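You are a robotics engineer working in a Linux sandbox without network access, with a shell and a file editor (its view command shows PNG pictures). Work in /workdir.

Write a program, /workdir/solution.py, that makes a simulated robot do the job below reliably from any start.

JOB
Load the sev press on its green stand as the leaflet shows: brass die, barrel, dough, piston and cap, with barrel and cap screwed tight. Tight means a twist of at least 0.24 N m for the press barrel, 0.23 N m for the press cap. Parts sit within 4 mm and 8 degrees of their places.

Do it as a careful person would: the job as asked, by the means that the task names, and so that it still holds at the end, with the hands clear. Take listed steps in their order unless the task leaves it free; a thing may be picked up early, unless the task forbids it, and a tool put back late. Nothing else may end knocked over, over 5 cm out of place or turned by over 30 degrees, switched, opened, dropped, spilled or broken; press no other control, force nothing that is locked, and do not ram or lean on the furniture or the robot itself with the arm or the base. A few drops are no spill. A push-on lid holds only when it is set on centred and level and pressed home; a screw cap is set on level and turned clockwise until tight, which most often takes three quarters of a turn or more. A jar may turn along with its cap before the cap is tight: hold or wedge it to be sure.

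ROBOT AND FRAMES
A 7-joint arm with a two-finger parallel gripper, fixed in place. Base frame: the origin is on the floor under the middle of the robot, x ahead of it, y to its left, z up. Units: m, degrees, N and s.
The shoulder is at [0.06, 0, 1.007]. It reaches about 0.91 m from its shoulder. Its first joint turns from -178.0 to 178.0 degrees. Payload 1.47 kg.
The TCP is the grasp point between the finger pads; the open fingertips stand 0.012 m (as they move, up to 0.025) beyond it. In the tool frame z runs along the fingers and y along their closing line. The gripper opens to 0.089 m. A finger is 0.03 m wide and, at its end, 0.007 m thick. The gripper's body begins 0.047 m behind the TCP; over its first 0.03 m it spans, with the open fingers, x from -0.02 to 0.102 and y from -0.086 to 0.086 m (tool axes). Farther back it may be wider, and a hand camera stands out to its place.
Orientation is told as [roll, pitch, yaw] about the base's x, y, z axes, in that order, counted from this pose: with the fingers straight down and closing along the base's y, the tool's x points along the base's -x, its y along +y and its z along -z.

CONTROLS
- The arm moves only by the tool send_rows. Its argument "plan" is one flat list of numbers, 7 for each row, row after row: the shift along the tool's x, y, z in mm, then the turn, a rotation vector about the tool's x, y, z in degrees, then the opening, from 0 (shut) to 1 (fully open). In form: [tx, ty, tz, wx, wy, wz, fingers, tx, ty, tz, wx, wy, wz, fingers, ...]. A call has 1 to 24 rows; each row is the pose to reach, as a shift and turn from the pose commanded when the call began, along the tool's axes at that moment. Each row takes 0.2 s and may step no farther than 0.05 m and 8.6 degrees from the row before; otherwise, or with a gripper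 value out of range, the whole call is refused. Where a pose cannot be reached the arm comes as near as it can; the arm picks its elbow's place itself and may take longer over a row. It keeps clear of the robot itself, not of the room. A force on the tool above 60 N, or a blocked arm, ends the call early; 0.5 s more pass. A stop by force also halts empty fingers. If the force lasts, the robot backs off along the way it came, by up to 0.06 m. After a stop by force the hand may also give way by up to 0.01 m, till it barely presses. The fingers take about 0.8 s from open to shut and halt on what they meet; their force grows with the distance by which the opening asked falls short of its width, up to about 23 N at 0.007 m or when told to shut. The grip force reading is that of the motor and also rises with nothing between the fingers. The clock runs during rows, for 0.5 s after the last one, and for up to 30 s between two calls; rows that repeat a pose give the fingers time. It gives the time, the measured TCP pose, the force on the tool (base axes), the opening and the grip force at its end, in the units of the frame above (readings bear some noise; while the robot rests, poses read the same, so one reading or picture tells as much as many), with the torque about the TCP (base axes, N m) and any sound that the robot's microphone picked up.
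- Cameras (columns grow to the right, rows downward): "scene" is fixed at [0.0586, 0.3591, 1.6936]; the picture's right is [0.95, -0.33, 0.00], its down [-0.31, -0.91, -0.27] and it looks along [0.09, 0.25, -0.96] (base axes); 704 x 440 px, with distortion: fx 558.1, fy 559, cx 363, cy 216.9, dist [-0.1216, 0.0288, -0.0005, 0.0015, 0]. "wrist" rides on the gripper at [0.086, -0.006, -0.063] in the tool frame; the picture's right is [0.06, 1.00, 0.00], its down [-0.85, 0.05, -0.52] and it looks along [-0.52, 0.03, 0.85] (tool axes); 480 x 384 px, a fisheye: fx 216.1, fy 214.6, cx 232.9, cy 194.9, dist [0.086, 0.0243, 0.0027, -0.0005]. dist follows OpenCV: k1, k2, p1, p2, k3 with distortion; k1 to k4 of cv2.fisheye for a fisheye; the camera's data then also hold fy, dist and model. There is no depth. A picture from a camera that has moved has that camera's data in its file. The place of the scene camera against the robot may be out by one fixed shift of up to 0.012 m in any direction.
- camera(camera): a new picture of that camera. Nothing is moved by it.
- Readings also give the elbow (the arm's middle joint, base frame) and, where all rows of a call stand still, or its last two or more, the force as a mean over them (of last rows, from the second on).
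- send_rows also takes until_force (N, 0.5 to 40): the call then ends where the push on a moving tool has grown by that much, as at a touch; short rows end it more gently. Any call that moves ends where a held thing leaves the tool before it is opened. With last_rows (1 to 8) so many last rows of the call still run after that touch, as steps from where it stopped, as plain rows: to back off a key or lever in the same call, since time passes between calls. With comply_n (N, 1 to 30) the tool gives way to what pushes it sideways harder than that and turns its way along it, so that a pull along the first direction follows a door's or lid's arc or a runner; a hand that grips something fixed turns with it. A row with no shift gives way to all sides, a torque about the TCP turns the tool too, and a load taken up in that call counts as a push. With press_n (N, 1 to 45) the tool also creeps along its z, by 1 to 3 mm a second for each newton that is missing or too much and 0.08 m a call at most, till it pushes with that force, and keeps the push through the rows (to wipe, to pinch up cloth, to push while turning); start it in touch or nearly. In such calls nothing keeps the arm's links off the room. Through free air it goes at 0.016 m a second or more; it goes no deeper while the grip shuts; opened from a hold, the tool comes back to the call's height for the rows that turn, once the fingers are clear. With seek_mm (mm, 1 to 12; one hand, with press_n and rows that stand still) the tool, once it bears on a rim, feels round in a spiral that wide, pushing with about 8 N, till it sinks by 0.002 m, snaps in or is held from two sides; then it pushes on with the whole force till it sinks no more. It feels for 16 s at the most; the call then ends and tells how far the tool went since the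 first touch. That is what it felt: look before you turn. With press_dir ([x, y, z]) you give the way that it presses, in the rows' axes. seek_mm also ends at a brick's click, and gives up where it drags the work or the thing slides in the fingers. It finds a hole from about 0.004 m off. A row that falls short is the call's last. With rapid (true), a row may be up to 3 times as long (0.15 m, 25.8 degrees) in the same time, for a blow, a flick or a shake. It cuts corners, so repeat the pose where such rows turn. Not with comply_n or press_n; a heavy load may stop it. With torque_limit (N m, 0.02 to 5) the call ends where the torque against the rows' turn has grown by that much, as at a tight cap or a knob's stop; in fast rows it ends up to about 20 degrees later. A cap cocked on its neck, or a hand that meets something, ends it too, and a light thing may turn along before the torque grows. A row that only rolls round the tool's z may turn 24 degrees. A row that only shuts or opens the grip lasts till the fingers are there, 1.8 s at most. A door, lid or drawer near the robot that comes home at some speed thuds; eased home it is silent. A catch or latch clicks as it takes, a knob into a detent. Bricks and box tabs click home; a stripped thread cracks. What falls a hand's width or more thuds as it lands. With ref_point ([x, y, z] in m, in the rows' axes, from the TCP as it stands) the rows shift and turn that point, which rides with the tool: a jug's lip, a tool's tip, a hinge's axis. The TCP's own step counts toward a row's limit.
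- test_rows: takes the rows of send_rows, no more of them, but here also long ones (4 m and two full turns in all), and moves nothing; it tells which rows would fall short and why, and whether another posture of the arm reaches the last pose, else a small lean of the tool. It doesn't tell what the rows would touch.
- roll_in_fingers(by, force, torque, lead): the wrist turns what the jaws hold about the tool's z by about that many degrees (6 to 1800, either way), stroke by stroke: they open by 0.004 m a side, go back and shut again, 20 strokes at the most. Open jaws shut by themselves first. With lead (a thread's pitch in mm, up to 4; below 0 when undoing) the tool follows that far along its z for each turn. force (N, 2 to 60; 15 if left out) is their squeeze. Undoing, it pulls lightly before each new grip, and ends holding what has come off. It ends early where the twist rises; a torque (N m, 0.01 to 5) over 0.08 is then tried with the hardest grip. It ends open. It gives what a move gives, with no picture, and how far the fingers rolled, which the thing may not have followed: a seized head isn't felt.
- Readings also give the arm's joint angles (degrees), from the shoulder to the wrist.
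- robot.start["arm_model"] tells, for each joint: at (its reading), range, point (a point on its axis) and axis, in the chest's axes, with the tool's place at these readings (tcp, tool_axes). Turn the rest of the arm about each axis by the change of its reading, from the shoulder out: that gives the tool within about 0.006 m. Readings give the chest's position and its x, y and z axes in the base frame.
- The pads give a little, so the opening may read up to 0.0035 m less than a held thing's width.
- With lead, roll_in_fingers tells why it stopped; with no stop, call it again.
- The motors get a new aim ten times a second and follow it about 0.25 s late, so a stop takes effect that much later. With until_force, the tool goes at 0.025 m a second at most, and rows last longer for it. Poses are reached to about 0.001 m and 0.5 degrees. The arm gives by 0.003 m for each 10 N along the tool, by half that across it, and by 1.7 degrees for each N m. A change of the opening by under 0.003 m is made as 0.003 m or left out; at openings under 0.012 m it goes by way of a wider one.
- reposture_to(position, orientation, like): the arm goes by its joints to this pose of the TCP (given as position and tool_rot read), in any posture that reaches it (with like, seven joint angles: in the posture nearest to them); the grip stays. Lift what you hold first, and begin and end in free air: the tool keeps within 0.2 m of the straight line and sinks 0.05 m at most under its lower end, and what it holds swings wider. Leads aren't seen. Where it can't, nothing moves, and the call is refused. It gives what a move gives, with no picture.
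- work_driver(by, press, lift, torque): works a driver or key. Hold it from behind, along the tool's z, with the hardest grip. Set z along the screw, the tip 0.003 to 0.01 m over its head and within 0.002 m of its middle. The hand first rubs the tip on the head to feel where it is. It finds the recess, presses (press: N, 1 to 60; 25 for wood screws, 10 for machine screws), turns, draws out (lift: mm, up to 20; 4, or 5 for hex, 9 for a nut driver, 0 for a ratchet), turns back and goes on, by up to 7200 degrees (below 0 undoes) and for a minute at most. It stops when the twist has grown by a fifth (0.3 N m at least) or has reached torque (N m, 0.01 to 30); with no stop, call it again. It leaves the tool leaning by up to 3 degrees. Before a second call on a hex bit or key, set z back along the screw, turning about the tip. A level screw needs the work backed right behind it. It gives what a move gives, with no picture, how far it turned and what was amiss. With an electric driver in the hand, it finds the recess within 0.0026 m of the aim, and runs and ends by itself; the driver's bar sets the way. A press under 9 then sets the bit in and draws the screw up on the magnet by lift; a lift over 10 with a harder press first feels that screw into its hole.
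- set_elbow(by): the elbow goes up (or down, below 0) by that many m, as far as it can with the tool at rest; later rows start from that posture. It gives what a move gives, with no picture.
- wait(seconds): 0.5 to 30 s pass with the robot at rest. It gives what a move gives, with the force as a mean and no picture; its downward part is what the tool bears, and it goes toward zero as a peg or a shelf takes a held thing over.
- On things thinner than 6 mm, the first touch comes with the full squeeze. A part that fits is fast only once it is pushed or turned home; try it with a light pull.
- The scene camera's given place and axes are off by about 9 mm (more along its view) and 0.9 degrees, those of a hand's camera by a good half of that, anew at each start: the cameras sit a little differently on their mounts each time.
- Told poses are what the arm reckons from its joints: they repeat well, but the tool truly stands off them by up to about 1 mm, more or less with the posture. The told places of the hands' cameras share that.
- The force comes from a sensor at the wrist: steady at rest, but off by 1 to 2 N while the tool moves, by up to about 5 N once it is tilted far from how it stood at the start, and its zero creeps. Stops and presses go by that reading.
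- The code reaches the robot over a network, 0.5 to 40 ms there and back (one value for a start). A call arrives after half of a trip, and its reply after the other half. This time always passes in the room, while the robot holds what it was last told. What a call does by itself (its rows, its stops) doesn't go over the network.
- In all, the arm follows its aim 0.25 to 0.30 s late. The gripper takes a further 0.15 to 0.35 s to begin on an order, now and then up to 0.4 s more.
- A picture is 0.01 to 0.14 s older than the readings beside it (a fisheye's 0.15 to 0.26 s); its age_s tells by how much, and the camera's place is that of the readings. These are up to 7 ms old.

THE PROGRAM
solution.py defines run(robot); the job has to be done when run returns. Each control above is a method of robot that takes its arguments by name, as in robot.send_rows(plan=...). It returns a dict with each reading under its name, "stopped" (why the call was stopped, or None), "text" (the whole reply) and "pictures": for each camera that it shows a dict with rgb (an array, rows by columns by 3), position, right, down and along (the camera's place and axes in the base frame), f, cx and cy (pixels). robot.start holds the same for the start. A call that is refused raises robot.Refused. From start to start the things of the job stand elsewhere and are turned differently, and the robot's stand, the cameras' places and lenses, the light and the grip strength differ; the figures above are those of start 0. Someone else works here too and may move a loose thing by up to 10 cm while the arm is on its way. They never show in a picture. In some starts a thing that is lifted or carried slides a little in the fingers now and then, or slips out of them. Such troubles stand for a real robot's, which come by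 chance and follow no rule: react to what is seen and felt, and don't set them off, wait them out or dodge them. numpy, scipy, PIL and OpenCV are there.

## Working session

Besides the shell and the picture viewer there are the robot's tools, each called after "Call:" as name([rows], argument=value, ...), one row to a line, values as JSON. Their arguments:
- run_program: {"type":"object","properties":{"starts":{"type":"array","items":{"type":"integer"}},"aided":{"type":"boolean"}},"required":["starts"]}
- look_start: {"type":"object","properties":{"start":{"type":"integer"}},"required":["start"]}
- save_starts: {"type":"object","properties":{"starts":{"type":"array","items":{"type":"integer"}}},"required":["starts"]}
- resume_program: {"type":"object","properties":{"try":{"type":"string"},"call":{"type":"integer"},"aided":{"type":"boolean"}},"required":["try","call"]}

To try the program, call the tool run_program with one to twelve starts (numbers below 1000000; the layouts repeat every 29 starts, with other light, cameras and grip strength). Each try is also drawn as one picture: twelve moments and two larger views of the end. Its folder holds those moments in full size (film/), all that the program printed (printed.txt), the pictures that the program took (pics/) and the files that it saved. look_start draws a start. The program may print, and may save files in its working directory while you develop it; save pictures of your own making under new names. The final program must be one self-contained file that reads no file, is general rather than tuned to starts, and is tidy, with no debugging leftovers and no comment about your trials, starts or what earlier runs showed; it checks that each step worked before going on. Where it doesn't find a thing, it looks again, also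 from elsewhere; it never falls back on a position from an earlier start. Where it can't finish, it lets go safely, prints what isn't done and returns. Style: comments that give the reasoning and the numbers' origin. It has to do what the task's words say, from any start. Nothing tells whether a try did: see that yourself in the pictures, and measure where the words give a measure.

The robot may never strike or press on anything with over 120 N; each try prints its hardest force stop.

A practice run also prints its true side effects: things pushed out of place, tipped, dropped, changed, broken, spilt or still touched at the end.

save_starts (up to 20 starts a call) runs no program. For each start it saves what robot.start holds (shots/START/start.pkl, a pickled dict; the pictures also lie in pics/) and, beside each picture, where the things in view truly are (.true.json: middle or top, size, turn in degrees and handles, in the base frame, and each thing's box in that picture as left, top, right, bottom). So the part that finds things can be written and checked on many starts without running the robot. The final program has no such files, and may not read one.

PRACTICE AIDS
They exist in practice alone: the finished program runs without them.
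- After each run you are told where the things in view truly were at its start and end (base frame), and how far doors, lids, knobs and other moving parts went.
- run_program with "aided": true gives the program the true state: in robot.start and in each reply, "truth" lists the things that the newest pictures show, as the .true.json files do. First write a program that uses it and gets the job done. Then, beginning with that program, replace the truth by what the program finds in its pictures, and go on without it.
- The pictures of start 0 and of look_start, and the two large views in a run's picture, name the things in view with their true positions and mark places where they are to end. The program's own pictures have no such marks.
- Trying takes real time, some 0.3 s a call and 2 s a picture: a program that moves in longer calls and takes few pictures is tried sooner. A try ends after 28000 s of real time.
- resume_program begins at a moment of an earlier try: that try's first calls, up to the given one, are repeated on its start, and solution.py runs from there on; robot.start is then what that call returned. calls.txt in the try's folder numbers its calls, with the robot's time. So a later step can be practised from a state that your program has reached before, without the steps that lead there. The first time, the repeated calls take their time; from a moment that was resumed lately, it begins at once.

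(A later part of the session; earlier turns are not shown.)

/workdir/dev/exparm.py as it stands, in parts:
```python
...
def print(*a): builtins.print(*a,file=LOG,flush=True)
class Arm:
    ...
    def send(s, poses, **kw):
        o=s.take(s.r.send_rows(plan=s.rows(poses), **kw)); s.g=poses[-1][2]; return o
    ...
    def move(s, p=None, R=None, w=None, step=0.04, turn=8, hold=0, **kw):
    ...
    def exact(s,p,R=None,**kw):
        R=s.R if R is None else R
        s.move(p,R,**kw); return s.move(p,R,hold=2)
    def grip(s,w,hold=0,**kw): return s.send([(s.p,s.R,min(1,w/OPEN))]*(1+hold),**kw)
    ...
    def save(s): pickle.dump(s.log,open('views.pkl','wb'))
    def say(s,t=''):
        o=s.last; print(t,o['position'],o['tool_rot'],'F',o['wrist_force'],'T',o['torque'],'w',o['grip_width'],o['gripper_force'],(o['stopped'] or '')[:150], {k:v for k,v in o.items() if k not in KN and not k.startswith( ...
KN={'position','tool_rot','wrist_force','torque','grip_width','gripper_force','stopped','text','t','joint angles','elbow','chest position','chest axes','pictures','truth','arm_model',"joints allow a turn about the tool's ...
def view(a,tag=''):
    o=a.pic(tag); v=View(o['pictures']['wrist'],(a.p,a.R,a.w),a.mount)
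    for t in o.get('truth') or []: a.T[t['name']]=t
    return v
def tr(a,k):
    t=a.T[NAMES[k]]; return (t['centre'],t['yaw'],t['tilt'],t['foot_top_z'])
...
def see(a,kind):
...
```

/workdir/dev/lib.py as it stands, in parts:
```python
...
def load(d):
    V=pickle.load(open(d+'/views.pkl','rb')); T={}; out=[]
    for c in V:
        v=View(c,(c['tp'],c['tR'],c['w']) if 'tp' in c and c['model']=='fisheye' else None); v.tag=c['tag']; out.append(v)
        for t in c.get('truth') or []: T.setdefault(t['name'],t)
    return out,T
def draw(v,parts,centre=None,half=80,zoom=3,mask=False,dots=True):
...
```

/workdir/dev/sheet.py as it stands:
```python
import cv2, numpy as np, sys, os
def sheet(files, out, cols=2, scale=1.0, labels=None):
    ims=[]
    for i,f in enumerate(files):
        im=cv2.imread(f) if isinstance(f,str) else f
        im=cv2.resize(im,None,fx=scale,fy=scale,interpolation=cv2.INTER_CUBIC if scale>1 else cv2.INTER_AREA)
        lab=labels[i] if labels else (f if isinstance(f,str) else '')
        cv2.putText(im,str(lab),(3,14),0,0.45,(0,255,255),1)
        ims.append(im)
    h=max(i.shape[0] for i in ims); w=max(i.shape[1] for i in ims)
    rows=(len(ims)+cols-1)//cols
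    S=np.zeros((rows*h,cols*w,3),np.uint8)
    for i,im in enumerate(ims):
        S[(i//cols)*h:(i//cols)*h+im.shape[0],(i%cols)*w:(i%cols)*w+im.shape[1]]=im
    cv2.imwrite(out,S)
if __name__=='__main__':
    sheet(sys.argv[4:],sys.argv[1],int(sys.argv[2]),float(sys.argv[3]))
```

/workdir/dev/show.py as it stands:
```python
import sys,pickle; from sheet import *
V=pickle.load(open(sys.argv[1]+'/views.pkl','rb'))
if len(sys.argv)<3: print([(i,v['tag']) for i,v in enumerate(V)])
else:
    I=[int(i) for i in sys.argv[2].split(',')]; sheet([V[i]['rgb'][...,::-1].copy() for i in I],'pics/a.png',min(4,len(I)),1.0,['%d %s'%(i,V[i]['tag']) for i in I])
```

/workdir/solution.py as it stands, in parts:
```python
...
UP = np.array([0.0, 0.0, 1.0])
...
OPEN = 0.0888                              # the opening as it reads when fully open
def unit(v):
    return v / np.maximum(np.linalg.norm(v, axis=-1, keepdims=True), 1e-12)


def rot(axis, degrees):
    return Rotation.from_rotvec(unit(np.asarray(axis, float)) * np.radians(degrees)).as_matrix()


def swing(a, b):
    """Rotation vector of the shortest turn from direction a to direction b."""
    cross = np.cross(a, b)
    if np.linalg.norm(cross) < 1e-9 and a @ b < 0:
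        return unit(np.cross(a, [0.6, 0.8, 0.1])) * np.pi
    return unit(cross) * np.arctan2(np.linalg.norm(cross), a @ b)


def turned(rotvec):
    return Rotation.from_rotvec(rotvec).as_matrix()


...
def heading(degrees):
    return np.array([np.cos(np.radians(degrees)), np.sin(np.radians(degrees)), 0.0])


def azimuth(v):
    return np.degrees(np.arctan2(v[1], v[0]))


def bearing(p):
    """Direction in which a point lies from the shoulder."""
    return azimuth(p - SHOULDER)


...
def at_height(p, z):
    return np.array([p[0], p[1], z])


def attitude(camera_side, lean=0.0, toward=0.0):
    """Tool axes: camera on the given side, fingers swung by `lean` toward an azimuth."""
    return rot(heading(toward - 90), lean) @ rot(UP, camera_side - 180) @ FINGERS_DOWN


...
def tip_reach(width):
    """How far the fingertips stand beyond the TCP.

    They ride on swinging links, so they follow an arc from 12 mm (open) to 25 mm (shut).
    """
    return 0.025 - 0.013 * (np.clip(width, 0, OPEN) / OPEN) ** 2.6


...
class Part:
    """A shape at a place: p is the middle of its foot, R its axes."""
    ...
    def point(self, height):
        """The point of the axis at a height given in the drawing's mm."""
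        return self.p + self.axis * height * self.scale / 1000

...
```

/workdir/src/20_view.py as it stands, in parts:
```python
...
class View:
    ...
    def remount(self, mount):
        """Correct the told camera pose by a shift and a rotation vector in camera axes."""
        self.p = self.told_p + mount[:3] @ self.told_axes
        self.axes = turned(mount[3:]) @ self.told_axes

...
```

```bash
cd /workdir; D=$(ls -d runs/* | tail -1); sed -n '/saw barrel/,$p' $D/log.txt; cat > dev/t4.py <<E
from lib import *
V,T=load('$D'); c=np.array([0.375,0.47,0.77])
sheet([draw(V[i],[],centre=c,half=105,zoom=3)[130:500] for i in (15,16,17,18,19,20)],'pics/a.png',3)
E
python3 dev/t4.py
```

```text
saw barrel [0.376  0.4707 0.77  ] [0.8999 0.436  0.    ] ([0.375, 0.47, 0.77], 26.0, 90, [0.743, 0.797])
grip [0.3765, 0.471, 0.7725] [-0.3, -15.0, -154.2] F [0.0, 0.3, 1.4] T [-0.14, 0.16, 0.02] w 0.0539 19.4  {'mean force': [-0.02, 0.29, 0.12]}
held [0.3765, 0.4709, 0.9729] [0.2, -14.9, -154.4] F [-0.3, 0.6, -2.6] T [-0.1, -0.01, 0.03] w 0.0539 20.0  {'mean force': [-0.31, 0.66, -2.61]}
([0.375, 0.47, 0.971], 131.0, 90, [0.943, 0.998])
above [0.2164, 0.5275, 0.8893] [-0.1, 74.8, -56.5] F [1.7, -0.1, -1.5] T [-0.06, 0.03, 0.19] w 0.0539 19.7  {'mean force': [1.67, -0.26, -1.59]}
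([0.216, 0.527, 0.882], -55.0, 14, [0.824, 0.939]) [63.6, 21.1, -11.8, 126.8, 99.8, 70.6, -146.0] [0.2174 0.5283 0.8811]
STOP stopped in row 8: the force on the tool changed by
touch [0.2174, 0.5279, 0.8855] [-0.2, 74.8, -56.6] F [1.9, -0.1, 0.0] T [-0.04, 0.08, 0.21] w 0.0539 20.5 stopped in row 8: the force on the tool changed by as much as was asked; the commanded pose now lies on the row's line, as far along as the tool got 
([0.217, 0.528, 0.878], -55.0, 14, [0.82, 0.935])
([0.217, 0.528, 0.878], -55.0, 14, [0.82, 0.935])
grip [0.2165, 0.5301, 0.9183] [-0.1, 0.1, -6.5] F [0.3, -2.7, 3.2] T [-0.13, 0.0, 0.04] w 0.0545 19.6  {'mean force': [0.23, -1.75, 2.5]}
([0.218, 0.53, 0.878], -56.0, 10, [0.82, 0.936])
roll [0.2162, 0.5303, 0.9156] [-0.1, 0.1, 173.4] F [-0.3, 0.0, -0.4] T [-0.01, -0.03, 0.01] w 0.0687 0.0  {'mean force': [-0.35, 0.0, 0.13], 'fingers rolled': 360.0, 'strokes': 3}
([0.216, 0.53, 0.873], -36.0, 0, [0.82, 0.925]) 144.1
roll [0.2164, 0.5301, 0.9165] [0.2, 0.1, 173.3] F [-0.4, -0.4, 0.1] T [0.07, -0.05, 0.01] w 0.0687 0.0  {'mean force': [-0.31, -0.17, 0.24], 'fingers rolled': 360.0, 'strokes': 3}
([0.216, 0.53, 0.873], -38.0, 0, [0.82, 0.925]) 172.6
roll [0.2173, 0.5304, 0.9159] [0.5, -0.3, 173.5] F [-0.2, 0.4, -0.1] T [-0.07, -0.02, 0.0] w 0.0684 0.0  {'mean force': [-0.36, 0.18, -0.06], 'fingers rolled': 360.0, 'strokes': 3}
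([0.216, 0.531, 0.873], -39.0, 0, [0.82, 0.925]) 201.0
([0.216, 0.531, 0.873], -39.0, 0, [0.82, 0.925]) ([0.215, 0.529, 0.818], -71.0, 0, [0.816, 0.82])
```

View /workdir/pics/a.png

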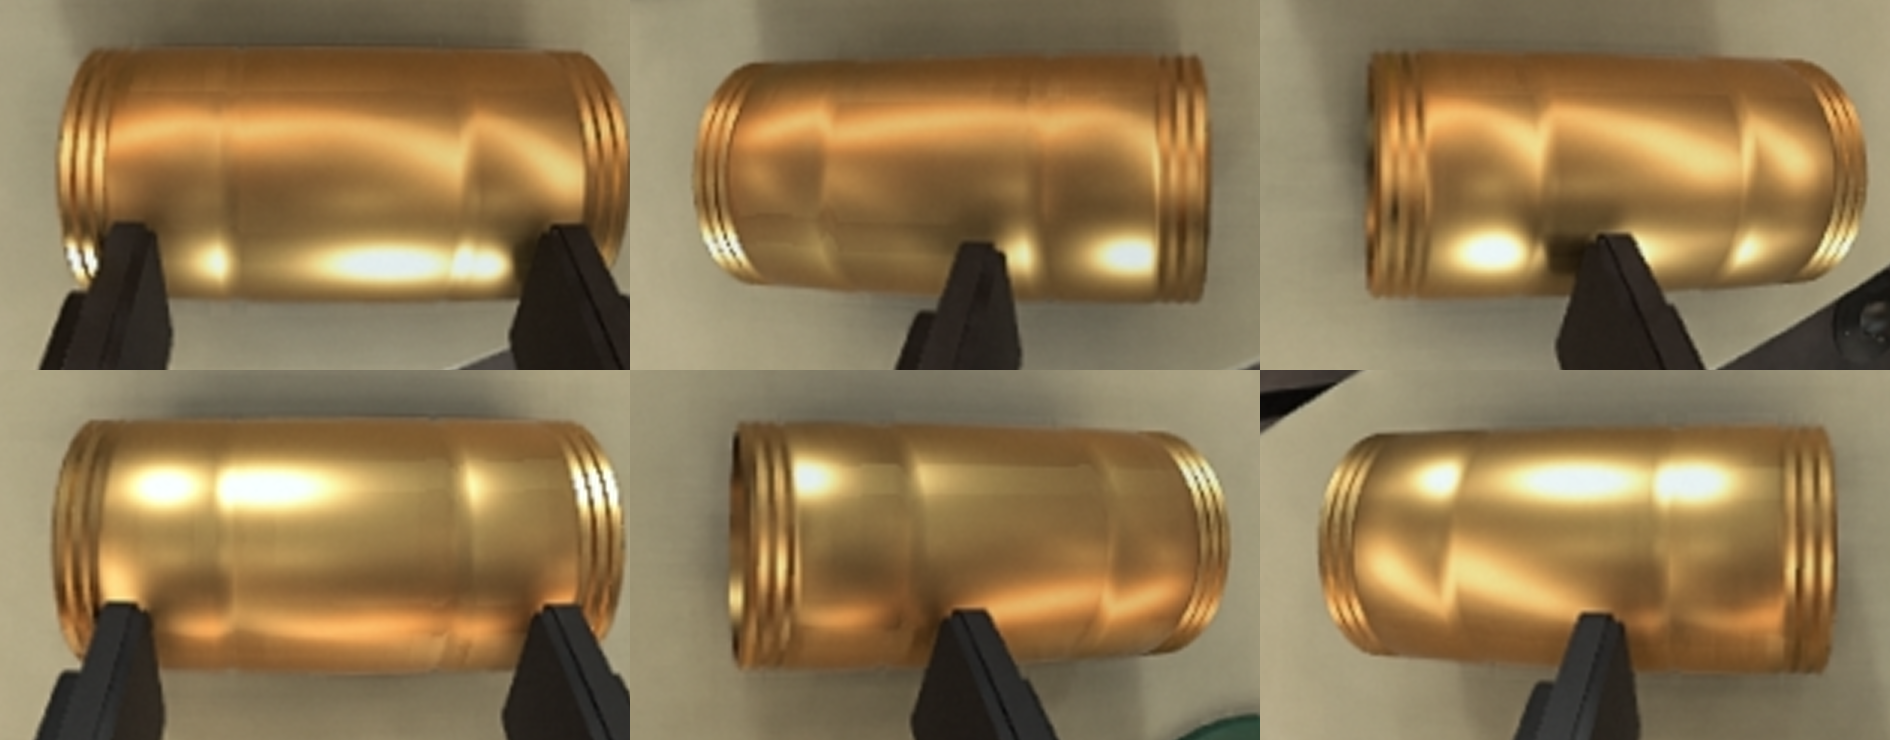

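```bash
cd /workdir; grep -n roll runs/008_start7/calls.txt runs/006_start7/calls.txt; cat > dev/run1.py <<'E'
def stroke(a,z,press,b,n=20,lim=0.4):
    a.move(at_height(a.p,z),attitude(b+120),w=0.075,turn=20); a.grip(0,hold=1)
    kw={'press_n':press} if press else {}
    a.send([(a.p,rot(UP,-12*k)@a.R,0) for k in [0,0,0]+list(range(1,n+1))],torque_limit=lim,**kw); a.say('stroke %s'%press); view(a); print(tr(a,'barrel'))
    a.grip(0.075)
def run(robot):
    a=Arm(robot); a.mount=np.zeros(6); a.T={}; b=bearing(a.p); z=a.p[2]
    stroke(a,z,8,b); stroke(a,z,8,b); stroke(a,z,20,b)
    a.grip(0,hold=1); a.move(a.p+0.012*UP,step=0.002,until_force=8); a.say('lift'); view(a); print(tr(a,'barrel'))
    a.move(a.p-0.015*UP,step=0.001,until_force=6); a.say('down'); view(a); print(tr(a,'barrel')); a.grip(0.075)
    stroke(a,z,8,b); stroke(a,z,8,b)
    print(a.last['text'])
E
cat src/*.py dev/exparm.py dev/exp1.py dev/run1.py > solution.py
```

```text
runs/008_start7/calls.txt:90:90 144.1 s roll_in_fingers
runs/008_start7/calls.txt:92:92 172.6 s roll_in_fingers
runs/008_start7/calls.txt:94:94 201.0 s roll_in_fingers
runs/006_start7/calls.txt:93:93 172.2 s roll_in_fingers
runs/006_start7/calls.txt:95:95 200.1 s roll_in_fingers
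runs/006_start7/calls.txt:97:97 228.8 s roll_in_fingers
```

Call:
resume_program(try="runs/008_start7", call=90, aided=true)

```text
start 7: the program crashed; ended at 188 s after 22 calls; force stops 0; side effects: none; picture: runs/009_start7/film.png
truly, at the start (base frame, m): brass sev die middle [0.057, 0.551, 0.764], turned -140.0 degrees; gram flour dough middle [0.198, 0.664, 0.777], turned -33.0 degrees; press piston middle [0.316, 0.61, 0.759], turned -177.0 degrees; press barrel middle [0.375, 0.47, 0.77], turned 26.0 degrees; press cap middle [0.117, 0.418, 0.762], turned 14.0 degrees; dough saucer middle [0.229, 0.273, 0.747], turned 56.0 degrees
truly, at the end (base frame, m): gram flour dough middle [0.198, 0.664, 0.777], turned -33.0 degrees; press piston middle [0.316, 0.61, 0.759], turned -177.0 degrees; press barrel middle [0.215, 0.531, 0.873], turned -12.0 degrees; press cap middle [0.117, 0.418, 0.762], turned 14.0 degrees; die rest middle [0.02, 0.539, 0.752], turned -67.0 degrees; steel gathiya die middle [-0.02, 0.522, 0.764], turned 23.0 degrees; dough saucer middle [0.229, 0.273, 0.747], turned 56.0 degrees; leaflet middle [0.342, 0.811, 0.875], turned -40.0 degrees; peanut chikki bar middle [-0.027, 0.717, 0.752], turned -36.0 degrees
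truly, parts that move: teal mailer right front ear turns from 90 (shut) to 0 (open) degrees: -0 at the start, -0 to -0 on the way, -0 at the end; teal mailer right inner wall turns from 90 (shut) to 0 (open) degrees: 0 at the start, 0 to 0 on the way, 0 at the end; teal mailer front wall turns from 90 (shut) to 0 (open) degrees: 0 at the start, 0 to 0 on the way, 0 at the end; teal mailer right wall top turns from 90 (shut) to 0 (open) degrees: 0 at the start, 0 to 0 on the way, 0 at the end; teal mailer right outer wall turns from 90 (shut) to 0 (open) degrees: -0 at the start, -0 to -0 on the way, -0 at the end
Traceback (most recent call last):
  File "solution.py", line 524, in run
    stroke(a,z,8,b); stroke(a,z,8,b)
    ~~~~~~^^^^^^^^^
  File "solution.py", line 515, in stroke
    a.move(at_height(a.p,z),attitude(b+120),w=0.075,turn=20); a.grip(0,hold=1)
    ~~~~~~^^^^^^^^^^^^^^^^^^^^^^^^^^^^^^^^^^^^^^^^^^^^^^^^^^
  File "solution.py", line 439, in move
    o=s.send(ps[:24],**kw)
  File "solution.py", line 427, in send
    o=s.take(s.r.send_rows(plan=s.rows(poses), **kw)); s.g=poses[-1][2]; return o
             ~~~~~~~~~~~~~^^^^^^^^^^^^^^^^^^^^^^^^^^
Refused: row 1 steps farther than a row can; nothing moved
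```

```bash
cd /workdir; D=$(ls -d runs/* | tail -1); cat $D/log.txt
```

```text
stroke 8 [0.2163, 0.5307, 0.9038] [-0.3, -0.7, 133.8] F [-1.2, -1.0, 4.9] T [0.05, -0.03, 0.04] w 0.0545 20.2  
([0.216, 0.531, 0.873], 85.0, 0, [0.82, 0.926])
stroke 8 [0.2162, 0.5306, 0.8992] [-0.3, -0.1, 133.8] F [-1.9, -1.8, 6.5] T [0.05, -0.09, 0.03] w 0.0536 18.0  
([0.216, 0.531, 0.873], -147.0, 0, [0.82, 0.925])
stroke 20 [0.2164, 0.5306, 0.8855] [-0.3, 0.3, 133.9] F [-4.2, -8.0, 19.9] T [-0.45, -0.16, 0.13] w 0.0536 19.3  
([0.216, 0.531, 0.873], -12.0, 0, [0.82, 0.925])
STOP stopped in row 2: the force on the tool changed by
lift [0.2164, 0.5305, 0.8858] [-0.1, 0.3, 133.8] F [0.0, 0.3, 0.1] T [0.02, 0.0, 0.01] w 0.0536 19.9 stopped in row 2: the force on the tool changed by as much as was asked; the commanded pose now lies on the row's line, as far along as the tool got 
([0.216, 0.531, 0.873], -12.0, 0, [0.82, 0.925])
STOP stopped in row 4: the force on the tool changed by
down [0.2162, 0.5305, 0.8858] [-0.1, 0.3, 133.8] F [-0.2, -0.1, 0.8] T [-0.01, 0.04, 0.0] w 0.0536 19.7 stopped in row 4: the force on the tool changed by as much as was asked; the commanded pose now lies on the row's line, as far along as the tool got 
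([0.215, 0.531, 0.873], -12.0, 0, [0.82, 0.925])
```

```bash
cd /workdir; cat > dev/run1.py <<'E'
def stroke(a,z,press,b,n=30,lim=0.4):
    a.move(at_height(a.p,z),attitude(b+120),w=0.075); a.grip(0,hold=1)
    kw={'press_n':press} if press else {}
    a.send([(a.p,rot(UP,-10*k)@a.R,0) for k in range(1,25)],torque_limit=lim,**kw); a.say('stroke %s'%press); view(a); print(tr(a,'barrel'))
    a.grip(0.075)
def run(robot):
    a=Arm(robot); a.mount=np.zeros(6); a.T={}; b=bearing(a.p); z=a.p[2]
    a.grip(0,hold=1); a.move(a.p+0.02*UP,step=0.003,hold=2); a.say('lift'); view(a); print(tr(a,'barrel'))
    a.move(a.p-0.008*UP,hold=2)
    for i in range(7):
        a.move(a.p-0.002*UP,step=0.001,hold=3); a.say('down'); view(a); print(tr(a,'barrel'))
        if a.f[2]>3: break
    a.grip(0.075)
    stroke(a,z,0,b); stroke(a,z,0,b); stroke(a,z,0,b)
E
cat src/*.py dev/exparm.py dev/exp1.py dev/run1.py > solution.py
```

```text
(no output)
```

Call:
resume_program(try="runs/008_start7", call=90, aided=true)

```text
start 7: the program ran to its end; ended at 211 s after 33 calls; force stops 0; side effects: none; picture: runs/010_start7/film.png
truly, at the start (base frame, m): brass sev die middle [0.057, 0.551, 0.764], turned -140.0 degrees; gram flour dough middle [0.198, 0.664, 0.777], turned -33.0 degrees; press piston middle [0.316, 0.61, 0.759], turned -177.0 degrees; press barrel middle [0.375, 0.47, 0.77], turned 26.0 degrees; press cap middle [0.117, 0.418, 0.762], turned 14.0 degrees; dough saucer middle [0.229, 0.273, 0.747], turned 56.0 degrees
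truly, at the end (base frame, m): gram flour dough middle [0.198, 0.664, 0.777], turned -33.0 degrees; press piston middle [0.316, 0.61, 0.759], turned -177.0 degrees; press barrel middle [0.215, 0.53, 0.874], turned -38.0 degrees; press cap middle [0.117, 0.418, 0.762], turned 14.0 degrees; die rest middle [0.02, 0.539, 0.752], turned -67.0 degrees; steel gathiya die middle [-0.02, 0.522, 0.764], turned 23.0 degrees; dough saucer middle [0.229, 0.273, 0.747], turned 56.0 degrees; leaflet middle [0.342, 0.811, 0.875], turned -40.0 degrees; peanut chikki bar middle [-0.027, 0.717, 0.752], turned -36.0 degrees
```

```bash
cd /workdir; D=$(ls -d runs/* | tail -1); cat $D/log.txt
```

```text
lift [0.2159, 0.5296, 0.935] [-0.1, 0.1, 173.4] F [-0.4, 0.0, -2.1] T [0.0, -0.04, 0.02] w 0.0539 19.3  {'mean force': [-0.35, -0.04, -1.93]}
([0.215, 0.53, 0.894], -38.0, 0, [0.842, 0.947])
down [0.2161, 0.5297, 0.9254] [-0.1, 0.1, 173.4] F [-0.1, 0.5, -2.4] T [-0.07, 0.0, 0.0] w 0.0539 19.8  {'mean force': [-0.2, 0.34, -2.42]}
([0.216, 0.53, 0.884], -38.0, 0, [0.832, 0.937])
down [0.2161, 0.53, 0.9234] [-0.1, 0.1, 173.4] F [0.0, 0.3, -2.2] T [-0.05, 0.02, 0.01] w 0.0539 19.5  {'mean force': [-0.07, 0.18, -2.18]}
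([0.216, 0.53, 0.883], -38.0, 0, [0.83, 0.935])
down [0.216, 0.5303, 0.9215] [0.0, 0.1, 173.4] F [-0.5, 1.0, -2.3] T [0.04, 0.02, 0.0] w 0.0539 19.2  {'mean force': [-0.38, 0.92, -2.24]}
([0.215, 0.53, 0.88], -38.0, 0, [0.828, 0.933])
down [0.216, 0.5303, 0.9215] [-0.1, 0.1, 173.4] F [-1.8, 1.5, 0.9] T [-0.01, 0.04, -0.01] w 0.0539 20.1  {'mean force': [-1.8, 1.53, 0.91]}
([0.215, 0.53, 0.88], -38.0, 0, [0.828, 0.933])
down [0.216, 0.5303, 0.9215] [-0.1, 0.1, 173.4] F [-2.3, 0.0, 4.3] T [-0.07, 0.05, 0.0] w 0.0539 19.7  {'mean force': [-2.3, 0.0, 4.2]}
([0.215, 0.53, 0.88], -38.0, 0, [0.828, 0.933])
stroke 0 [0.2153, 0.5304, 0.9143] [-0.5, -0.1, 133.6] F [0.1, 1.3, -3.9] T [0.08, -0.06, -0.04] w 0.0539 19.6  
([0.215, 0.53, 0.878], 82.0, 0, [0.826, 0.931])
stroke 0 [0.2155, 0.5303, 0.9138] [0.1, -0.3, 133.4] F [1.2, -2.8, 0.2] T [0.09, -0.05, 0.05] w 0.0545 19.8  
([0.215, 0.53, 0.876], -158.0, 0, [0.824, 0.929])
stroke 0 [0.2157, 0.5302, 0.9142] [0.1, 0.0, 133.2] F [1.8, -2.5, 0.1] T [-0.24, 0.12, 0.05] w 0.0539 19.4  
([0.215, 0.53, 0.874], -38.0, 0, [0.822, 0.927])
```

Call:
resume_program(try="runs/006_start7", call=93, aided=true)

```text
start 7: the program ran to its end; ended at 240 s after 37 calls; force stops 0; side effects: none; picture: runs/011_start7/film.png
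truly, at the start (base frame, m): brass sev die middle [0.057, 0.551, 0.764], turned -140.0 degrees; gram flour dough middle [0.198, 0.664, 0.777], turned -33.0 degrees; press piston middle [0.316, 0.61, 0.759], turned -177.0 degrees; press barrel middle [0.375, 0.47, 0.77], turned 26.0 degrees; press cap middle [0.117, 0.418, 0.762], turned 14.0 degrees; dough saucer middle [0.229, 0.273, 0.747], turned 56.0 degrees
truly, at the end (base frame, m): gram flour dough middle [0.198, 0.664, 0.777], turned -33.0 degrees; press piston middle [0.316, 0.61, 0.759], turned -177.0 degrees; press barrel middle [0.215, 0.53, 0.873], turned -57.0 degrees; press cap middle [0.117, 0.418, 0.762], turned 14.0 degrees; die rest middle [0.02, 0.539, 0.752], turned -67.0 degrees; steel gathiya die middle [-0.02, 0.522, 0.764], turned 23.0 degrees; dough saucer middle [0.229, 0.273, 0.747], turned 56.0 degrees; leaflet middle [0.342, 0.811, 0.875], turned -40.0 degrees; peanut chikki bar middle [-0.027, 0.717, 0.752], turned -36.0 degrees
truly, parts that move: teal mailer right front ear turns from 90 (shut) to 0 (open) degrees: -0 at the start, -0 to -0 on the way, -0 at the end; teal mailer right inner wall turns from 90 (shut) to 0 (open) degrees: 0 at the start, 0 to 0 on the way, 0 at the end; teal mailer front wall turns from 90 (shut) to 0 (open) degrees: 0 at the start, 0 to 0 on the way, 0 at the end; teal mailer right wall top turns from 90 (shut) to 0 (open) degrees: 0 at the start, 0 to 0 on the way, 0 at the end; teal mailer right outer wall turns from 90 (shut) to 0 (open) degrees: -0 at the start, -0 to -0 on the way, -0 at the end
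```

```bash
cd /workdir; D=$(ls -d runs/* | tail -1); cat $D/log.txt | cut -c1-100 | tail -14
```

```text
down [0.2158, 0.5311, 0.9185] [0.0, -0.2, 173.7] F [-0.7, -0.5, -1.9] T [0.05, -0.08, 0.0] w 0.0539 
([0.216, 0.531, 0.877], -57.0, 180, [0.824, 0.929])
down [0.2156, 0.5311, 0.9168] [-0.1, -0.2, 173.7] F [-0.5, -0.5, -2.0] T [0.07, -0.08, 0.01] w 0.053
([0.216, 0.531, 0.875], -57.0, 180, [0.822, 0.927])
down [0.2154, 0.5311, 0.9149] [-0.1, -0.2, 173.7] F [-0.3, -0.3, -1.3] T [0.02, -0.02, 0.0] w 0.0539
([0.216, 0.531, 0.873], -57.0, 180, [0.82, 0.925])
down [0.2153, 0.5311, 0.9149] [-0.1, -0.1, 173.7] F [-0.7, -0.8, 2.5] T [0.09, -0.11, -0.02] w 0.053
([0.216, 0.531, 0.873], -57.0, 180, [0.82, 0.925])
stroke 0 [0.216, 0.5305, 0.9146] [0.3, -0.3, 133.6] F [-0.9, 0.1, 0.6] T [0.04, -0.06, 0.02] w 0.054
([0.216, 0.53, 0.873], 62.0, 180, [0.82, 0.926])
stroke 0 [0.2164, 0.5301, 0.9157] [-0.2, 0.0, 133.4] F [-0.4, -0.1, -0.3] T [0.02, -0.06, 0.01] w 0.
([0.216, 0.53, 0.873], -177.0, 179, [0.82, 0.926])
stroke 0 [0.2158, 0.5298, 0.9147] [0.1, -0.1, 133.8] F [-0.2, -0.2, -0.5] T [-0.03, -0.01, 0.01] w 0
([0.216, 0.53, 0.873], -57.0, 180, [0.82, 0.925])
```

```bash
cd /workdir; cat > dev/run1.py <<'E'
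def run(robot):
    a=Arm(robot); a.mount=np.zeros(6); a.T={}; b=bearing(a.p); top=np.array([0.2158,0.5307,0.925])
    a.move(top+0.05*UP,w=OPEN); a.move(R=attitude(b+90)); 
    a.exact(top+0.0*UP,attitude(b+90)); view(a,'a')
    a.exact(top+0.03*UP,attitude(b+90)); a.exact(top+0.025*UP-0.03*heading(b+90),attitude(b+90,30,b+90)); view(a,'b')
    a.move(top+0.06*UP); a.exact(top+0.05*UP,attitude(b+90,60,b-90)); a.exact(top-0.01*UP,attitude(b+90,60,b-90)); view(a,'c')
    a.save()
E
cat src/*.py dev/exparm.py dev/exp1.py dev/run1.py > solution.py
```

```text
(no output)
```

Call:
resume_program(try="runs/006_start7", call=93)

```text
start 7: the program ran to its end; ended at 193 s after 16 calls; force stops 0; side effects: none; picture: runs/012_start7/film.png
truly, at the start (base frame, m): brass sev die middle [0.057, 0.551, 0.764], turned -140.0 degrees; gram flour dough middle [0.198, 0.664, 0.777], turned -33.0 degrees; press piston middle [0.316, 0.61, 0.759], turned -177.0 degrees; press barrel middle [0.375, 0.47, 0.77], turned 26.0 degrees; press cap middle [0.117, 0.418, 0.762], turned 14.0 degrees; dough saucer middle [0.229, 0.273, 0.747], turned 56.0 degrees
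truly, at the end (base frame, m): press piston middle [0.316, 0.61, 0.759], turned -177.0 degrees; press barrel middle [0.216, 0.531, 0.873], turned -57.0 degrees; press cap middle [0.117, 0.418, 0.762], turned 14.0 degrees; die rest middle [0.02, 0.539, 0.752], turned -67.0 degrees; steel gathiya die middle [-0.02, 0.522, 0.764], turned 23.0 degrees; dough saucer middle [0.229, 0.273, 0.747], turned 56.0 degrees; leaflet middle [0.342, 0.811, 0.875], turned -40.0 degrees; peanut chikki bar middle [-0.027, 0.717, 0.752], turned -36.0 degrees
```

Call:
resume_program(try="runs/008_start7", call=90)

```text
start 7: the program ran to its end; ended at 165 s after 16 calls; force stops 0; side effects: none; picture: runs/013_start7/film.png
truly, at the start (base frame, m): brass sev die middle [0.057, 0.551, 0.764], turned -140.0 degrees; gram flour dough middle [0.198, 0.664, 0.777], turned -33.0 degrees; press piston middle [0.316, 0.61, 0.759], turned -177.0 degrees; press barrel middle [0.375, 0.47, 0.77], turned 26.0 degrees; press cap middle [0.117, 0.418, 0.762], turned 14.0 degrees; dough saucer middle [0.229, 0.273, 0.747], turned 56.0 degrees
truly, at the end (base frame, m): press piston middle [0.316, 0.61, 0.759], turned -177.0 degrees; press barrel middle [0.216, 0.53, 0.873], turned -36.0 degrees; press cap middle [0.117, 0.418, 0.762], turned 14.0 degrees; die rest middle [0.02, 0.539, 0.752], turned -67.0 degrees; steel gathiya die middle [-0.02, 0.522, 0.764], turned 23.0 degrees; dough saucer middle [0.229, 0.273, 0.747], turned 56.0 degrees; leaflet middle [0.342, 0.811, 0.875], turned -40.0 degrees; peanut chikki bar middle [-0.027, 0.717, 0.752], turned -36.0 degrees
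```

```bash
cd /workdir; cat > dev/t4.py <<E
from lib import *
ims=[]
for d in ('runs/012_start7','runs/013_start7'):
    V,T=load(d); c=np.array([0.2158,0.5307,0.925])
    for v in V: v.remount(np.array([-0.0046,0.0017,0.0047,0.0048,-0.0039,-0.0049]))
    ims+=[draw(V[0],[],centre=c-0.01*UP,half=75,zoom=3.2),draw(V[1],[],centre=c,half=60,zoom=4),draw(V[2],[],centre=c-0.05*UP,half=160,zoom=1.5)]
sheet(ims,'pics/a.png',3)
E
rm pics/a.png; python3 dev/t4.py
```

```text
(no output)
```

View /workdir/pics/a.png

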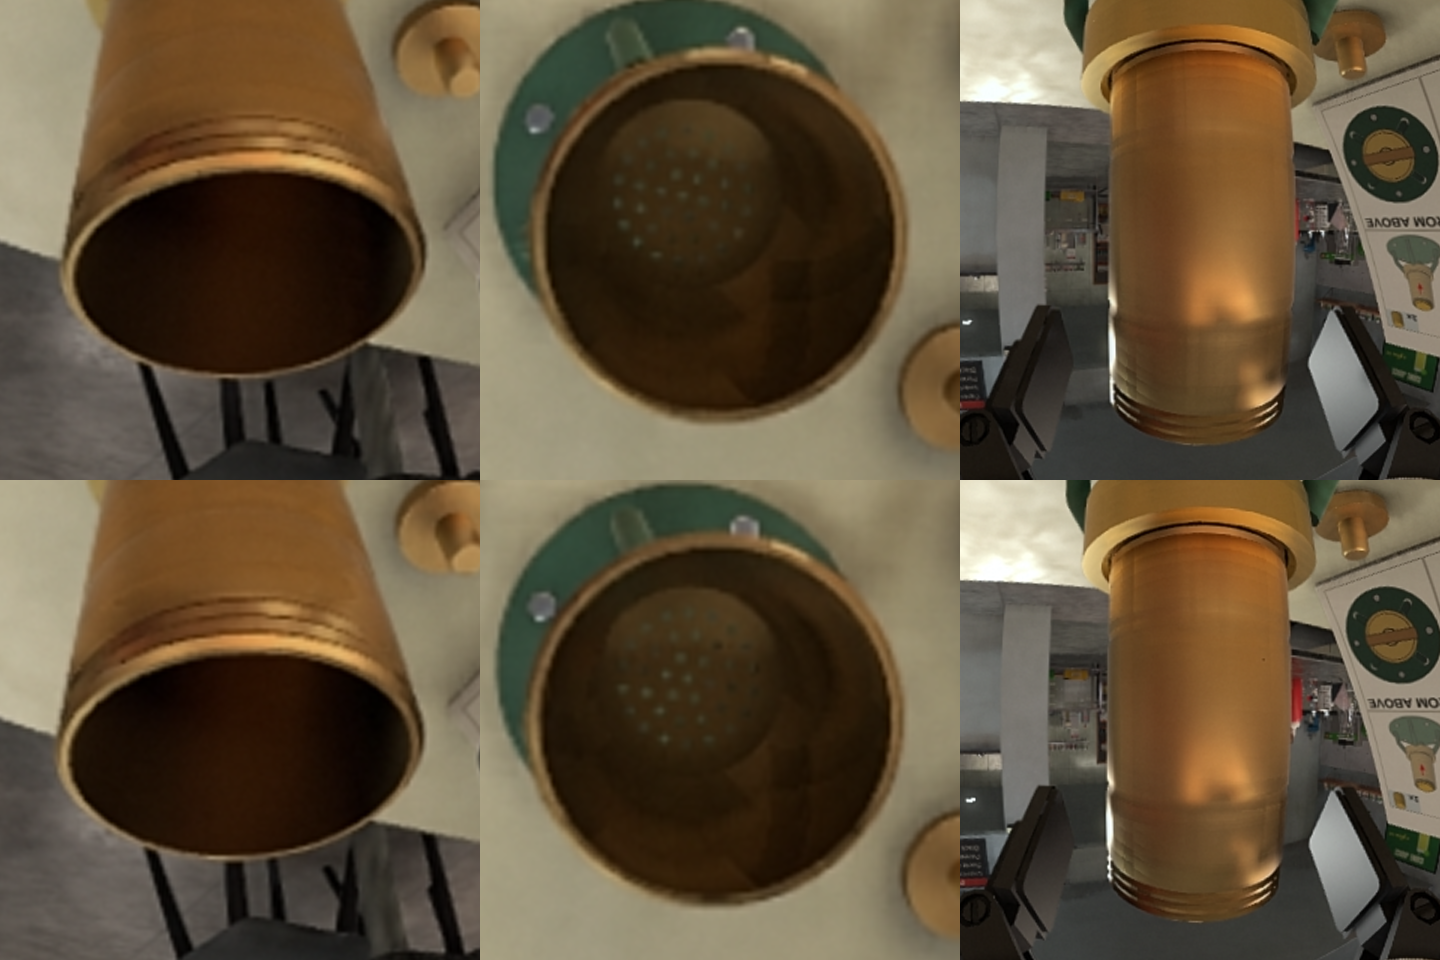

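```bash
cd /workdir; tail -2 runs/010_start7/calls.txt; cat >> dev/exp1.py <<'E'
def screw(a,kind,P,lim,wopen,az0,n=18):
    for i in range(10):
        a.exact(P,attitude(az0),w=wopen); a.grip(0,hold=1); a.say('gr')
        o=a.send([(a.p,rot(UP,-10*k)@a.R,0) for k in range(1,n+1)],torque_limit=lim); a.say('stroke'); view(a); print(tr(a,kind))
        if o['stopped']:
            for j in range(2):
                o=a.send([(a.p,rot(UP,-1.5*k)@a.R,0) for k in range(1,25)],torque_limit=0.2+0.2*j); a.say('more'); view(a); print(tr(a,kind))
            a.grip(wopen); break
        a.grip(wopen)
        if kind=='cap': a.move(P+0.04*UP); a.move(R=attitude(az0))
def do_dough(a):
    st=a.st; b=bearing(st.p); top=st.point(173.5); d=see(a,'dough'); w=0.0425*st.scale; bb=bearing(d.p)
    R=attitude(bb+90); G=d.point(50)+UP*tip_reach(w)
    a.exact(G+0.06*UP,R,w=0.07); a.exact(G,R)
    for dw in (1,0,-1,-2,-3):
        a.grip(w+0.008); a.grip(w+dw/1000,hold=3); a.say('ask %.4f'%(w+dw/1000))
        if a.last['gripper_force']>3: break
    a.exact(at_height(G,top[2]+0.1),R); a.say('held'); view(a,'held'); print(tr(a,'dough'))
    P=top+G-d.p; a.exact(P+0.01*UP,R); view(a,'above'); print(tr(a,'dough'))
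    a.move(P-0.06*UP,step=0.003,until_force=2); a.say('down'); view(a,'down'); print(tr(a,'dough'))
    a.grip(w+0.012,hold=3); a.say('rel'); a.move(a.p+0.04*UP,hold=2); view(a,'in'); print(tr(a,'dough'))
def do_piston(a):
    st=a.st; b=bearing(st.p); top=st.point(173.5); d=see(a,'piston'); w=0.015*st.scale; bb=bearing(d.p)
    R=attitude(bb-50); G=d.point(15)+UP*tip_reach(w)
    a.exact(G+0.2*UP,R,w=0.04); a.exact(G,R); a.grip(0,hold=1); a.say('grip')
    a.exact(at_height(G,top[2]+0.07),R); a.say('held'); view(a,'held'); print(tr(a,'piston'))
    P=top+G-d.p; a.exact(P+0.01*UP,R); view(a,'above'); print(tr(a,'piston'))
    a.move(P-0.04*UP,step=0.0022,until_force=3); a.say('down'); view(a,'down'); print(tr(a,'piston'))
    a.grip(w+0.004,hold=3); a.say('rel'); a.move(a.p+0.06*UP,hold=2); view(a,'in'); print(tr(a,'piston'))
def do_cap(a):
    st=a.st; b=bearing(st.p); top=st.point(173.5); d=see(a,'cap'); up=d.axis
    az=azimuth(-up); R=attitude(az,40,az); G=d.point(48)-R[:,2]*0.017
    a.move(G+0.22*UP,R,w=0.035); a.exact(G+0.06*UP,R); view(a,'pre'); a.exact(G,R); a.say('at'); a.grip(0,hold=1); a.say('grip'); view(a,'grip'); a.exact(G+0.28*UP,R); view(a,'held'); a.say('held'); print(tr(a,'cap'))
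    foot=R.T@(d.p-G); R2=turned(swing(up,UP))@R; R2=rot(UP,b+50-azimuth(R2[:,2]))@R2; P=top-R2@foot
    a.move(P+0.05*UP,R2); a.exact(P+0.008*UP,R2); view(a,'above'); a.say('above'); print(tr(a,'cap'),a.last['joint angles'],P)
    a.move(P-0.015*UP,R2,step=0.001,until_force=4); a.say('touch'); view(a,'touch'); print(tr(a,'cap'))
    a.grip(0.035,hold=2); a.move(a.p-unit(R2[:,2]*[1,1,0])*0.08,hold=2); view(a,'rel'); print(tr(a,'cap'))
    a.move(a.p+0.12*UP); az=tr(a,'cap')[1]; az=b+(az-b)%180; a.move(top+0.16*UP,attitude(az),hold=2); view(a,'top')
    screw(a,'cap',at_height(top,tr(a,'cap')[3][1]+0.005),0.15,0.035,az)
    a.move(a.p+0.06*UP)
E
cat > dev/run1.py <<'E'
def run(robot):
    a=Arm(robot); a.mount=np.array([-0.0046,0.0017,0.0047,0.0048,-0.0039,-0.0049]); a.T={}; a.st=st=Part('stand',[0.2158,0.5307,0.7428],np.eye(3),1.048); b=bearing(st.p); view(a)
    try:
        screw(a,'barrel',at_height(st.p,0.915),0.15,0.075,b+120,24); a.move(a.p+0.08*UP,w=OPEN,hold=2); view(a); do_dough(a); do_piston(a); do_cap(a)
    finally: a.save()
E
sed -i "s/(o\['stopped'\] or '')\[:150\]/(o['stopped'] or '')[:90]/; s/^KN={/KN={'mean force',/" dev/exparm.py
cat src/*.py dev/exparm.py dev/exp1.py dev/run1.py > solution.py
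```

```text
122 209.3 s camera
123 210.7 s send_rows
```

Call:
resume_program(try="runs/010_start7", call=123, aided=true)

```text
start 7: the program ran to its end; ended at 397 s after 117 calls; force stops 6, the hardest at 112 N; side effects: none; picture: runs/014_start7/film.png
truly, at the start (base frame, m): brass sev die middle [0.057, 0.551, 0.764], turned -140.0 degrees; gram flour dough middle [0.198, 0.664, 0.777], turned -33.0 degrees; press piston middle [0.316, 0.61, 0.759], turned -177.0 degrees; press barrel middle [0.375, 0.47, 0.77], turned 26.0 degrees; press cap middle [0.117, 0.418, 0.762], turned 14.0 degrees; dough saucer middle [0.229, 0.273, 0.747], turned 56.0 degrees
truly, at the end (base frame, m): press piston middle [0.214, 0.53, 0.906], turned -100.0 degrees; press barrel middle [0.215, 0.53, 0.874], turned -75.0 degrees; press cap middle [0.117, 0.418, 0.762], turned 14.0 degrees; die rest middle [0.02, 0.539, 0.752], turned -67.0 degrees; steel gathiya die middle [-0.02, 0.522, 0.764], turned 23.0 degrees; leaflet middle [0.342, 0.811, 0.875], turned -40.0 degrees; dough saucer middle [0.229, 0.273, 0.747], turned 56.0 degrees; peanut chikki bar middle [-0.027, 0.717, 0.752], turned -36.0 degrees
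truly, parts that move: teal mailer right front ear turns from 90 (shut) to 0 (open) degrees: -0 at the start, -0 to -0 on the way, -0 at the end; teal mailer right inner wall turns from 90 (shut) to 0 (open) degrees: 0 at the start, 0 to 0 on the way, 0 at the end; teal mailer right wall top turns from 90 (shut) to 0 (open) degrees: 0 at the start, 0 to 0 on the way, 0 at the end; teal mailer right outer wall turns from 90 (shut) to 0 (open) degrees: -0 at the start, -0 to -0 on the way, -0 at the end
```

```bash
cd /workdir; D=$(ls -d runs/* | tail -1); cat $D/log.txt | tr -d ','; python3 dev/show.py $D
```

```text
gr [0.2163 0.5307 0.9147] [0.0 -0.1 13.4] F [0.1 -1.4 0.5] T [0.14 0.08 -0.01] w 0.0539 20.2  
stroke [0.2155 0.5305 0.9144] [-0.2 -0.4 -128.5] F [0.1 -0.4 -0.1] T [0.0 -0.06 -0.35] w 0.0545 19.4 stopped in row 16: the torque grew by the amount asked; the commanded pose is now the meas 
([0.215 0.53 0.873] -178.0 0 [0.82 0.925])
more [0.215 0.5298 0.9144] [-0.1 -0.3 -128.8] F [-1.1 -2.0 1.3] T [0.01 -0.07 -0.17] w 0.0545 19.5 stopped in row 3: the torque grew by the amount asked; the commanded pose is now the measu 
([0.215 0.53 0.873] -178.0 0 [0.82 0.925])
more [0.2154 0.5305 0.9144] [-0.1 -0.4 -130.0] F [-0.1 0.8 0.5] T [0.05 0.0 -0.38] w 0.0545 19.6 stopped in row 3: the torque grew by the amount asked; the commanded pose is now the measu 
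([0.215 0.53 0.873] -178.0 0 [0.82 0.925])
saw dough [0.1983 0.6645 0.777 ] [ 0. -0.  1.] ([0.198 0.664 0.777] -33.0 0 [0.743 0.812])
ask 0.0455 [0.1977 0.6637 0.8175] [0.2 -0.1 -11.6] F [0.0 0.3 0.0] T [-0.03 0.02 0.0] w 0.0461 0.0  
ask 0.0445 [0.1977 0.6637 0.8176] [0.2 -0.1 -11.6] F [0.0 0.4 0.0] T [-0.01 -0.01 0.0] w 0.0452 0.1  
ask 0.0435 [0.1977 0.6638 0.8176] [0.2 -0.1 -11.6] F [-0.2 0.4 -0.1] T [-0.03 -0.04 0.01] w 0.0444 0.4  
ask 0.0425 [0.1977 0.6638 0.8178] [0.2 -0.1 -11.6] F [-0.2 0.3 0.2] T [-0.02 -0.02 -0.01] w 0.0429 0.9  
ask 0.0415 [0.1976 0.6638 0.8179] [0.2 -0.1 -11.6] F [-0.5 0.2 0.2] T [0.0 -0.04 -0.01] w 0.0423 1.6  
STOP stopped in row 6: the held thing left the tool; th
SHORT [0.198 0.664 1.025] [0.1989 0.6635 1.0029] [74.9 59.3 17.2 20.9 -15.0 100.4 -87.0]
SHORT [0.198 0.664 1.025] [0.1986 0.6633 1.0047] [74.8 58.7 17.1 21.8 -14.9 100.1 -86.9]
held [0.1986 0.6633 1.0047] [0.2 0.0 -11.9] F [-0.4 -0.1 -1.1] T [0.01 -0.05 0.0] w 0.0423 0.4  {'out of reach approached as far as the arm can': 'row 1 (row 1: the arm is stretched; short by 0.019 m and 0.0 degrees)'}
([0.199 0.664 0.959] -37.0 1 [0.924 0.994])
([0.217 0.531 0.964] -37.0 0 [0.929 0.998])
STOP stopped in row 23: the force on the tool changed b
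down [0.2159 0.5305 0.9493] [0.0 0.0 -11.4] F [-0.4 -0.6 0.5] T [0.04 -0.05 0.01] w 0.0415 0.1 stopped in row 23: the force on the tool changed by as much as was asked; the commanded po 
([0.215 0.532 0.855] -38.0 0 [0.82 0.89])
rel [0.2158 0.5293 0.9491] [0.0 0.0 -11.4] F [-0.5 -0.2 0.0] T [0.04 -0.06 0.0] w 0.0568 0.0  
([0.215 0.532 0.855] -38.0 0 [0.82 0.89])
saw piston [0.3159 0.6099 0.759 ] [ 0. -0.  1.] ([0.316 0.61 0.759] -177.0 0 [0.743 0.775])
grip [0.316 0.6088 0.7829] [-0.2 -0.2 -162.8] F [-0.4 -0.6 0.2] T [0.11 -0.03 -0.01] w 0.0165 19.7  
held [0.3157 0.61 0.9954] [0.2 0.1 -162.8] F [0.0 -0.2 -2.3] T [0.02 0.01 0.01] w 0.0165 19.8  
([0.316 0.61 0.972] -177.0 0 [0.955 0.988])
([0.216 0.531 0.951] -177.0 1 [0.935 0.968])
STOP stopped in row 23: the force on the tool changed b
down [0.2157 0.5312 0.9296] [0.3 0.0 -162.9] F [-0.5 -0.4 -1.9] T [0.05 -0.05 0.02] w 0.0165 20.0 stopped in row 23: the force on the tool changed by as much as was asked; the commanded po 
([0.216 0.531 0.906] -177.0 0 [0.89 0.922])
rel [0.2157 0.531 0.9298] [0.3 0.0 -162.9] F [-0.8 -2.4 0.3] T [0.08 -0.05 0.02] w 0.0183 0.1  
([0.216 0.531 0.906] -177.0 0 [0.89 0.922])
saw cap [0.1169 0.4185 0.7618] [ 0.23   -0.9319 -0.2805] ([0.117 0.418 0.762] 14.0 106 [0.718 0.806])
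SHORT [0.119 0.408 0.775] [0.1205 0.4075 0.8026] [175.4 -44.0 -95.6 162.5 38.8 -31.4 -81.0]
SHORT [0.119 0.408 0.775] [0.1208 0.4072 0.8014] [175.6 -45.7 -95.4 162.1 40.8 -32.5 -83.6]
at [0.1208 0.4072 0.8014] [0.0 39.9 -76.4] F [0.7 -0.7 0.4] T [0.04 0.08 0.05] w 0.0348 0.1  {'out of reach approached as far as the arm can': 'row 1 (row 1: joint 1 at its end (1 is at the shoulder); short by 0.026 m and 0.0 degrees)'}
grip [0.1209 0.4072 0.8014] [0.0 39.9 -76.4] F [0.9 -0.8 0.6] T [0.03 0.09 0.06] w 0.0 16.0  
held [0.1194 0.4081 1.0546] [-0.3 39.6 -76.1] F [0.7 -0.7 0.3] T [0.05 0.09 0.04] w 0.0 16.4  
([0.117 0.418 0.762] 14.0 106 [0.718 0.806])
above [0.2238 0.5187 0.9903] [0.2 -66.2 123.4] F [1.0 -0.7 0.3] T [0.0 0.05 0.04] w 0.0 16.4  
([0.117 0.418 0.762] 14.0 106 [0.718 0.806]) [72.0 4.7 -18.7 126.4 84.3 61.1 55.2] [0.2244 0.5177 0.9818]
touch [0.2243 0.5176 0.9665] [0.3 -66.2 123.3] F [1.3 -0.7 0.3] T [0.0 0.06 0.09] w 0.0 16.6  
([0.117 0.418 0.762] 14.0 106 [0.718 0.806])
([0.117 0.418 0.762] 14.0 106 [0.718 0.806])
STOP stopped in row 6: the force on the tool passed its
SHORT [0.216 0.531 0.811] [0.2154 0.5304 0.9499] [82.3 16.8 -9.8 98.6 3.1 64.9 -122.4]
STOP stopped in row 3: the force on the tool passed its
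SHORT [0.216 0.531 0.811] [0.2125 0.5364 0.9498] [80.7 17.6 -7.4 97.4 2.0 65.0 -121.2]
gr [0.2153 0.536 0.9476] [0.6 -0.7 14.0] F [-0.1 -0.4 0.6] T [0.04 -0.01 0.0] w 0.0 15.7  {'stops so far': '2 the hardest at 100 N'}
stroke [0.2157 0.5358 0.9473] [0.5 -0.8 -166.5] F [-0.2 -0.3 -0.1] T [0.05 -0.04 0.0] w 0.0 15.7  {'stops so far': '2 the hardest at 100 N'}
([0.117 0.418 0.762] 14.0 106 [0.718 0.806])
STOP stopped in row 3: the force on the tool passed its
SHORT [0.216 0.531 0.851] [0.2143 0.5442 0.9256] [99.2 22.1 -29.4 98.4 12.5 61.8 51.4]
STOP stopped in row 16: the force on the tool passed it
SHORT [0.214 0.544 0.926] [0.2047 0.5303 0.9322] [84.9 18.0 -11.7 99.9 4.4 63.7 -54.7]
STOP stopped in row 6: the force on the tool passed its
SHORT [0.216 0.531 0.811] [0.2123 0.5303 0.9157] [79.1 17.7 -6.1 103.3 3.1 58.3 -82.2]
STOP stopped in row 4: the force on the tool passed its
SHORT [0.216 0.531 0.811] [0.2146 0.53   0.9151] [75.9 16.2 -2.6 106.0 1.6 54.8 -95.7]
gr [0.2146 0.5297 0.9171] [3.5 0.0 -11.8] F [-0.5 -1.8 3.1] T [0.01 -0.05 0.01] w 0.0304 10.9 stopped in row 2: the held thing left the tool; the commanded pose is now the measured one {'stops so far': '6 the hardest at 112 N'}
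stroke [0.2146 0.5298 0.9184] [3.6 -0.1 -25.2] F [0.4 -0.7 2.1] T [0.03 -0.08 -0.01] w 0.0304 10.9 stopped in row 3: the held thing left the tool; the commanded pose is now the measured one {'stops so far': '6 the hardest at 112 N'}
([0.117 0.418 0.762] 14.0 106 [0.718 0.806])
more [0.2138 0.5304 0.9185] [3.5 0.1 -61.3] F [-0.8 -0.4 2.7] T [0.04 -0.1 0.0] w 0.0304 10.8  {'stops so far': '6 the hardest at 112 N'}
([0.117 0.418 0.762] 14.0 106 [0.718 0.806])
more [0.2137 0.5302 0.9184] [3.6 -0.2 -97.5] F [0.0 0.3 2.1] T [0.06 -0.06 0.0] w 0.0304 11.8  {'stops so far': '6 the hardest at 112 N'}
([0.117 0.418 0.762] 14.0 106 [0.718 0.806])
[(0, ''), (1, ''), (2, ''), (3, ''), (4, ''), (5, 'dough'), (6, 'dough'), (7, 'held'), (8, 'above'), (9, 'down'), (10, 'in'), (11, 'piston'), (12, 'piston'), (13, 'held'), (14, 'above'), (15, 'down'), (16, 'in'), (17, 'cap'), (18, 'cap'), (19, 'pre'), (20, 'grip'), (21, 'held'), (22, 'above'), (23, 'touch'), (24, 'rel'), (25, 'top'), (26, ''), (27, ''), (28, ''), (29, '')]
```

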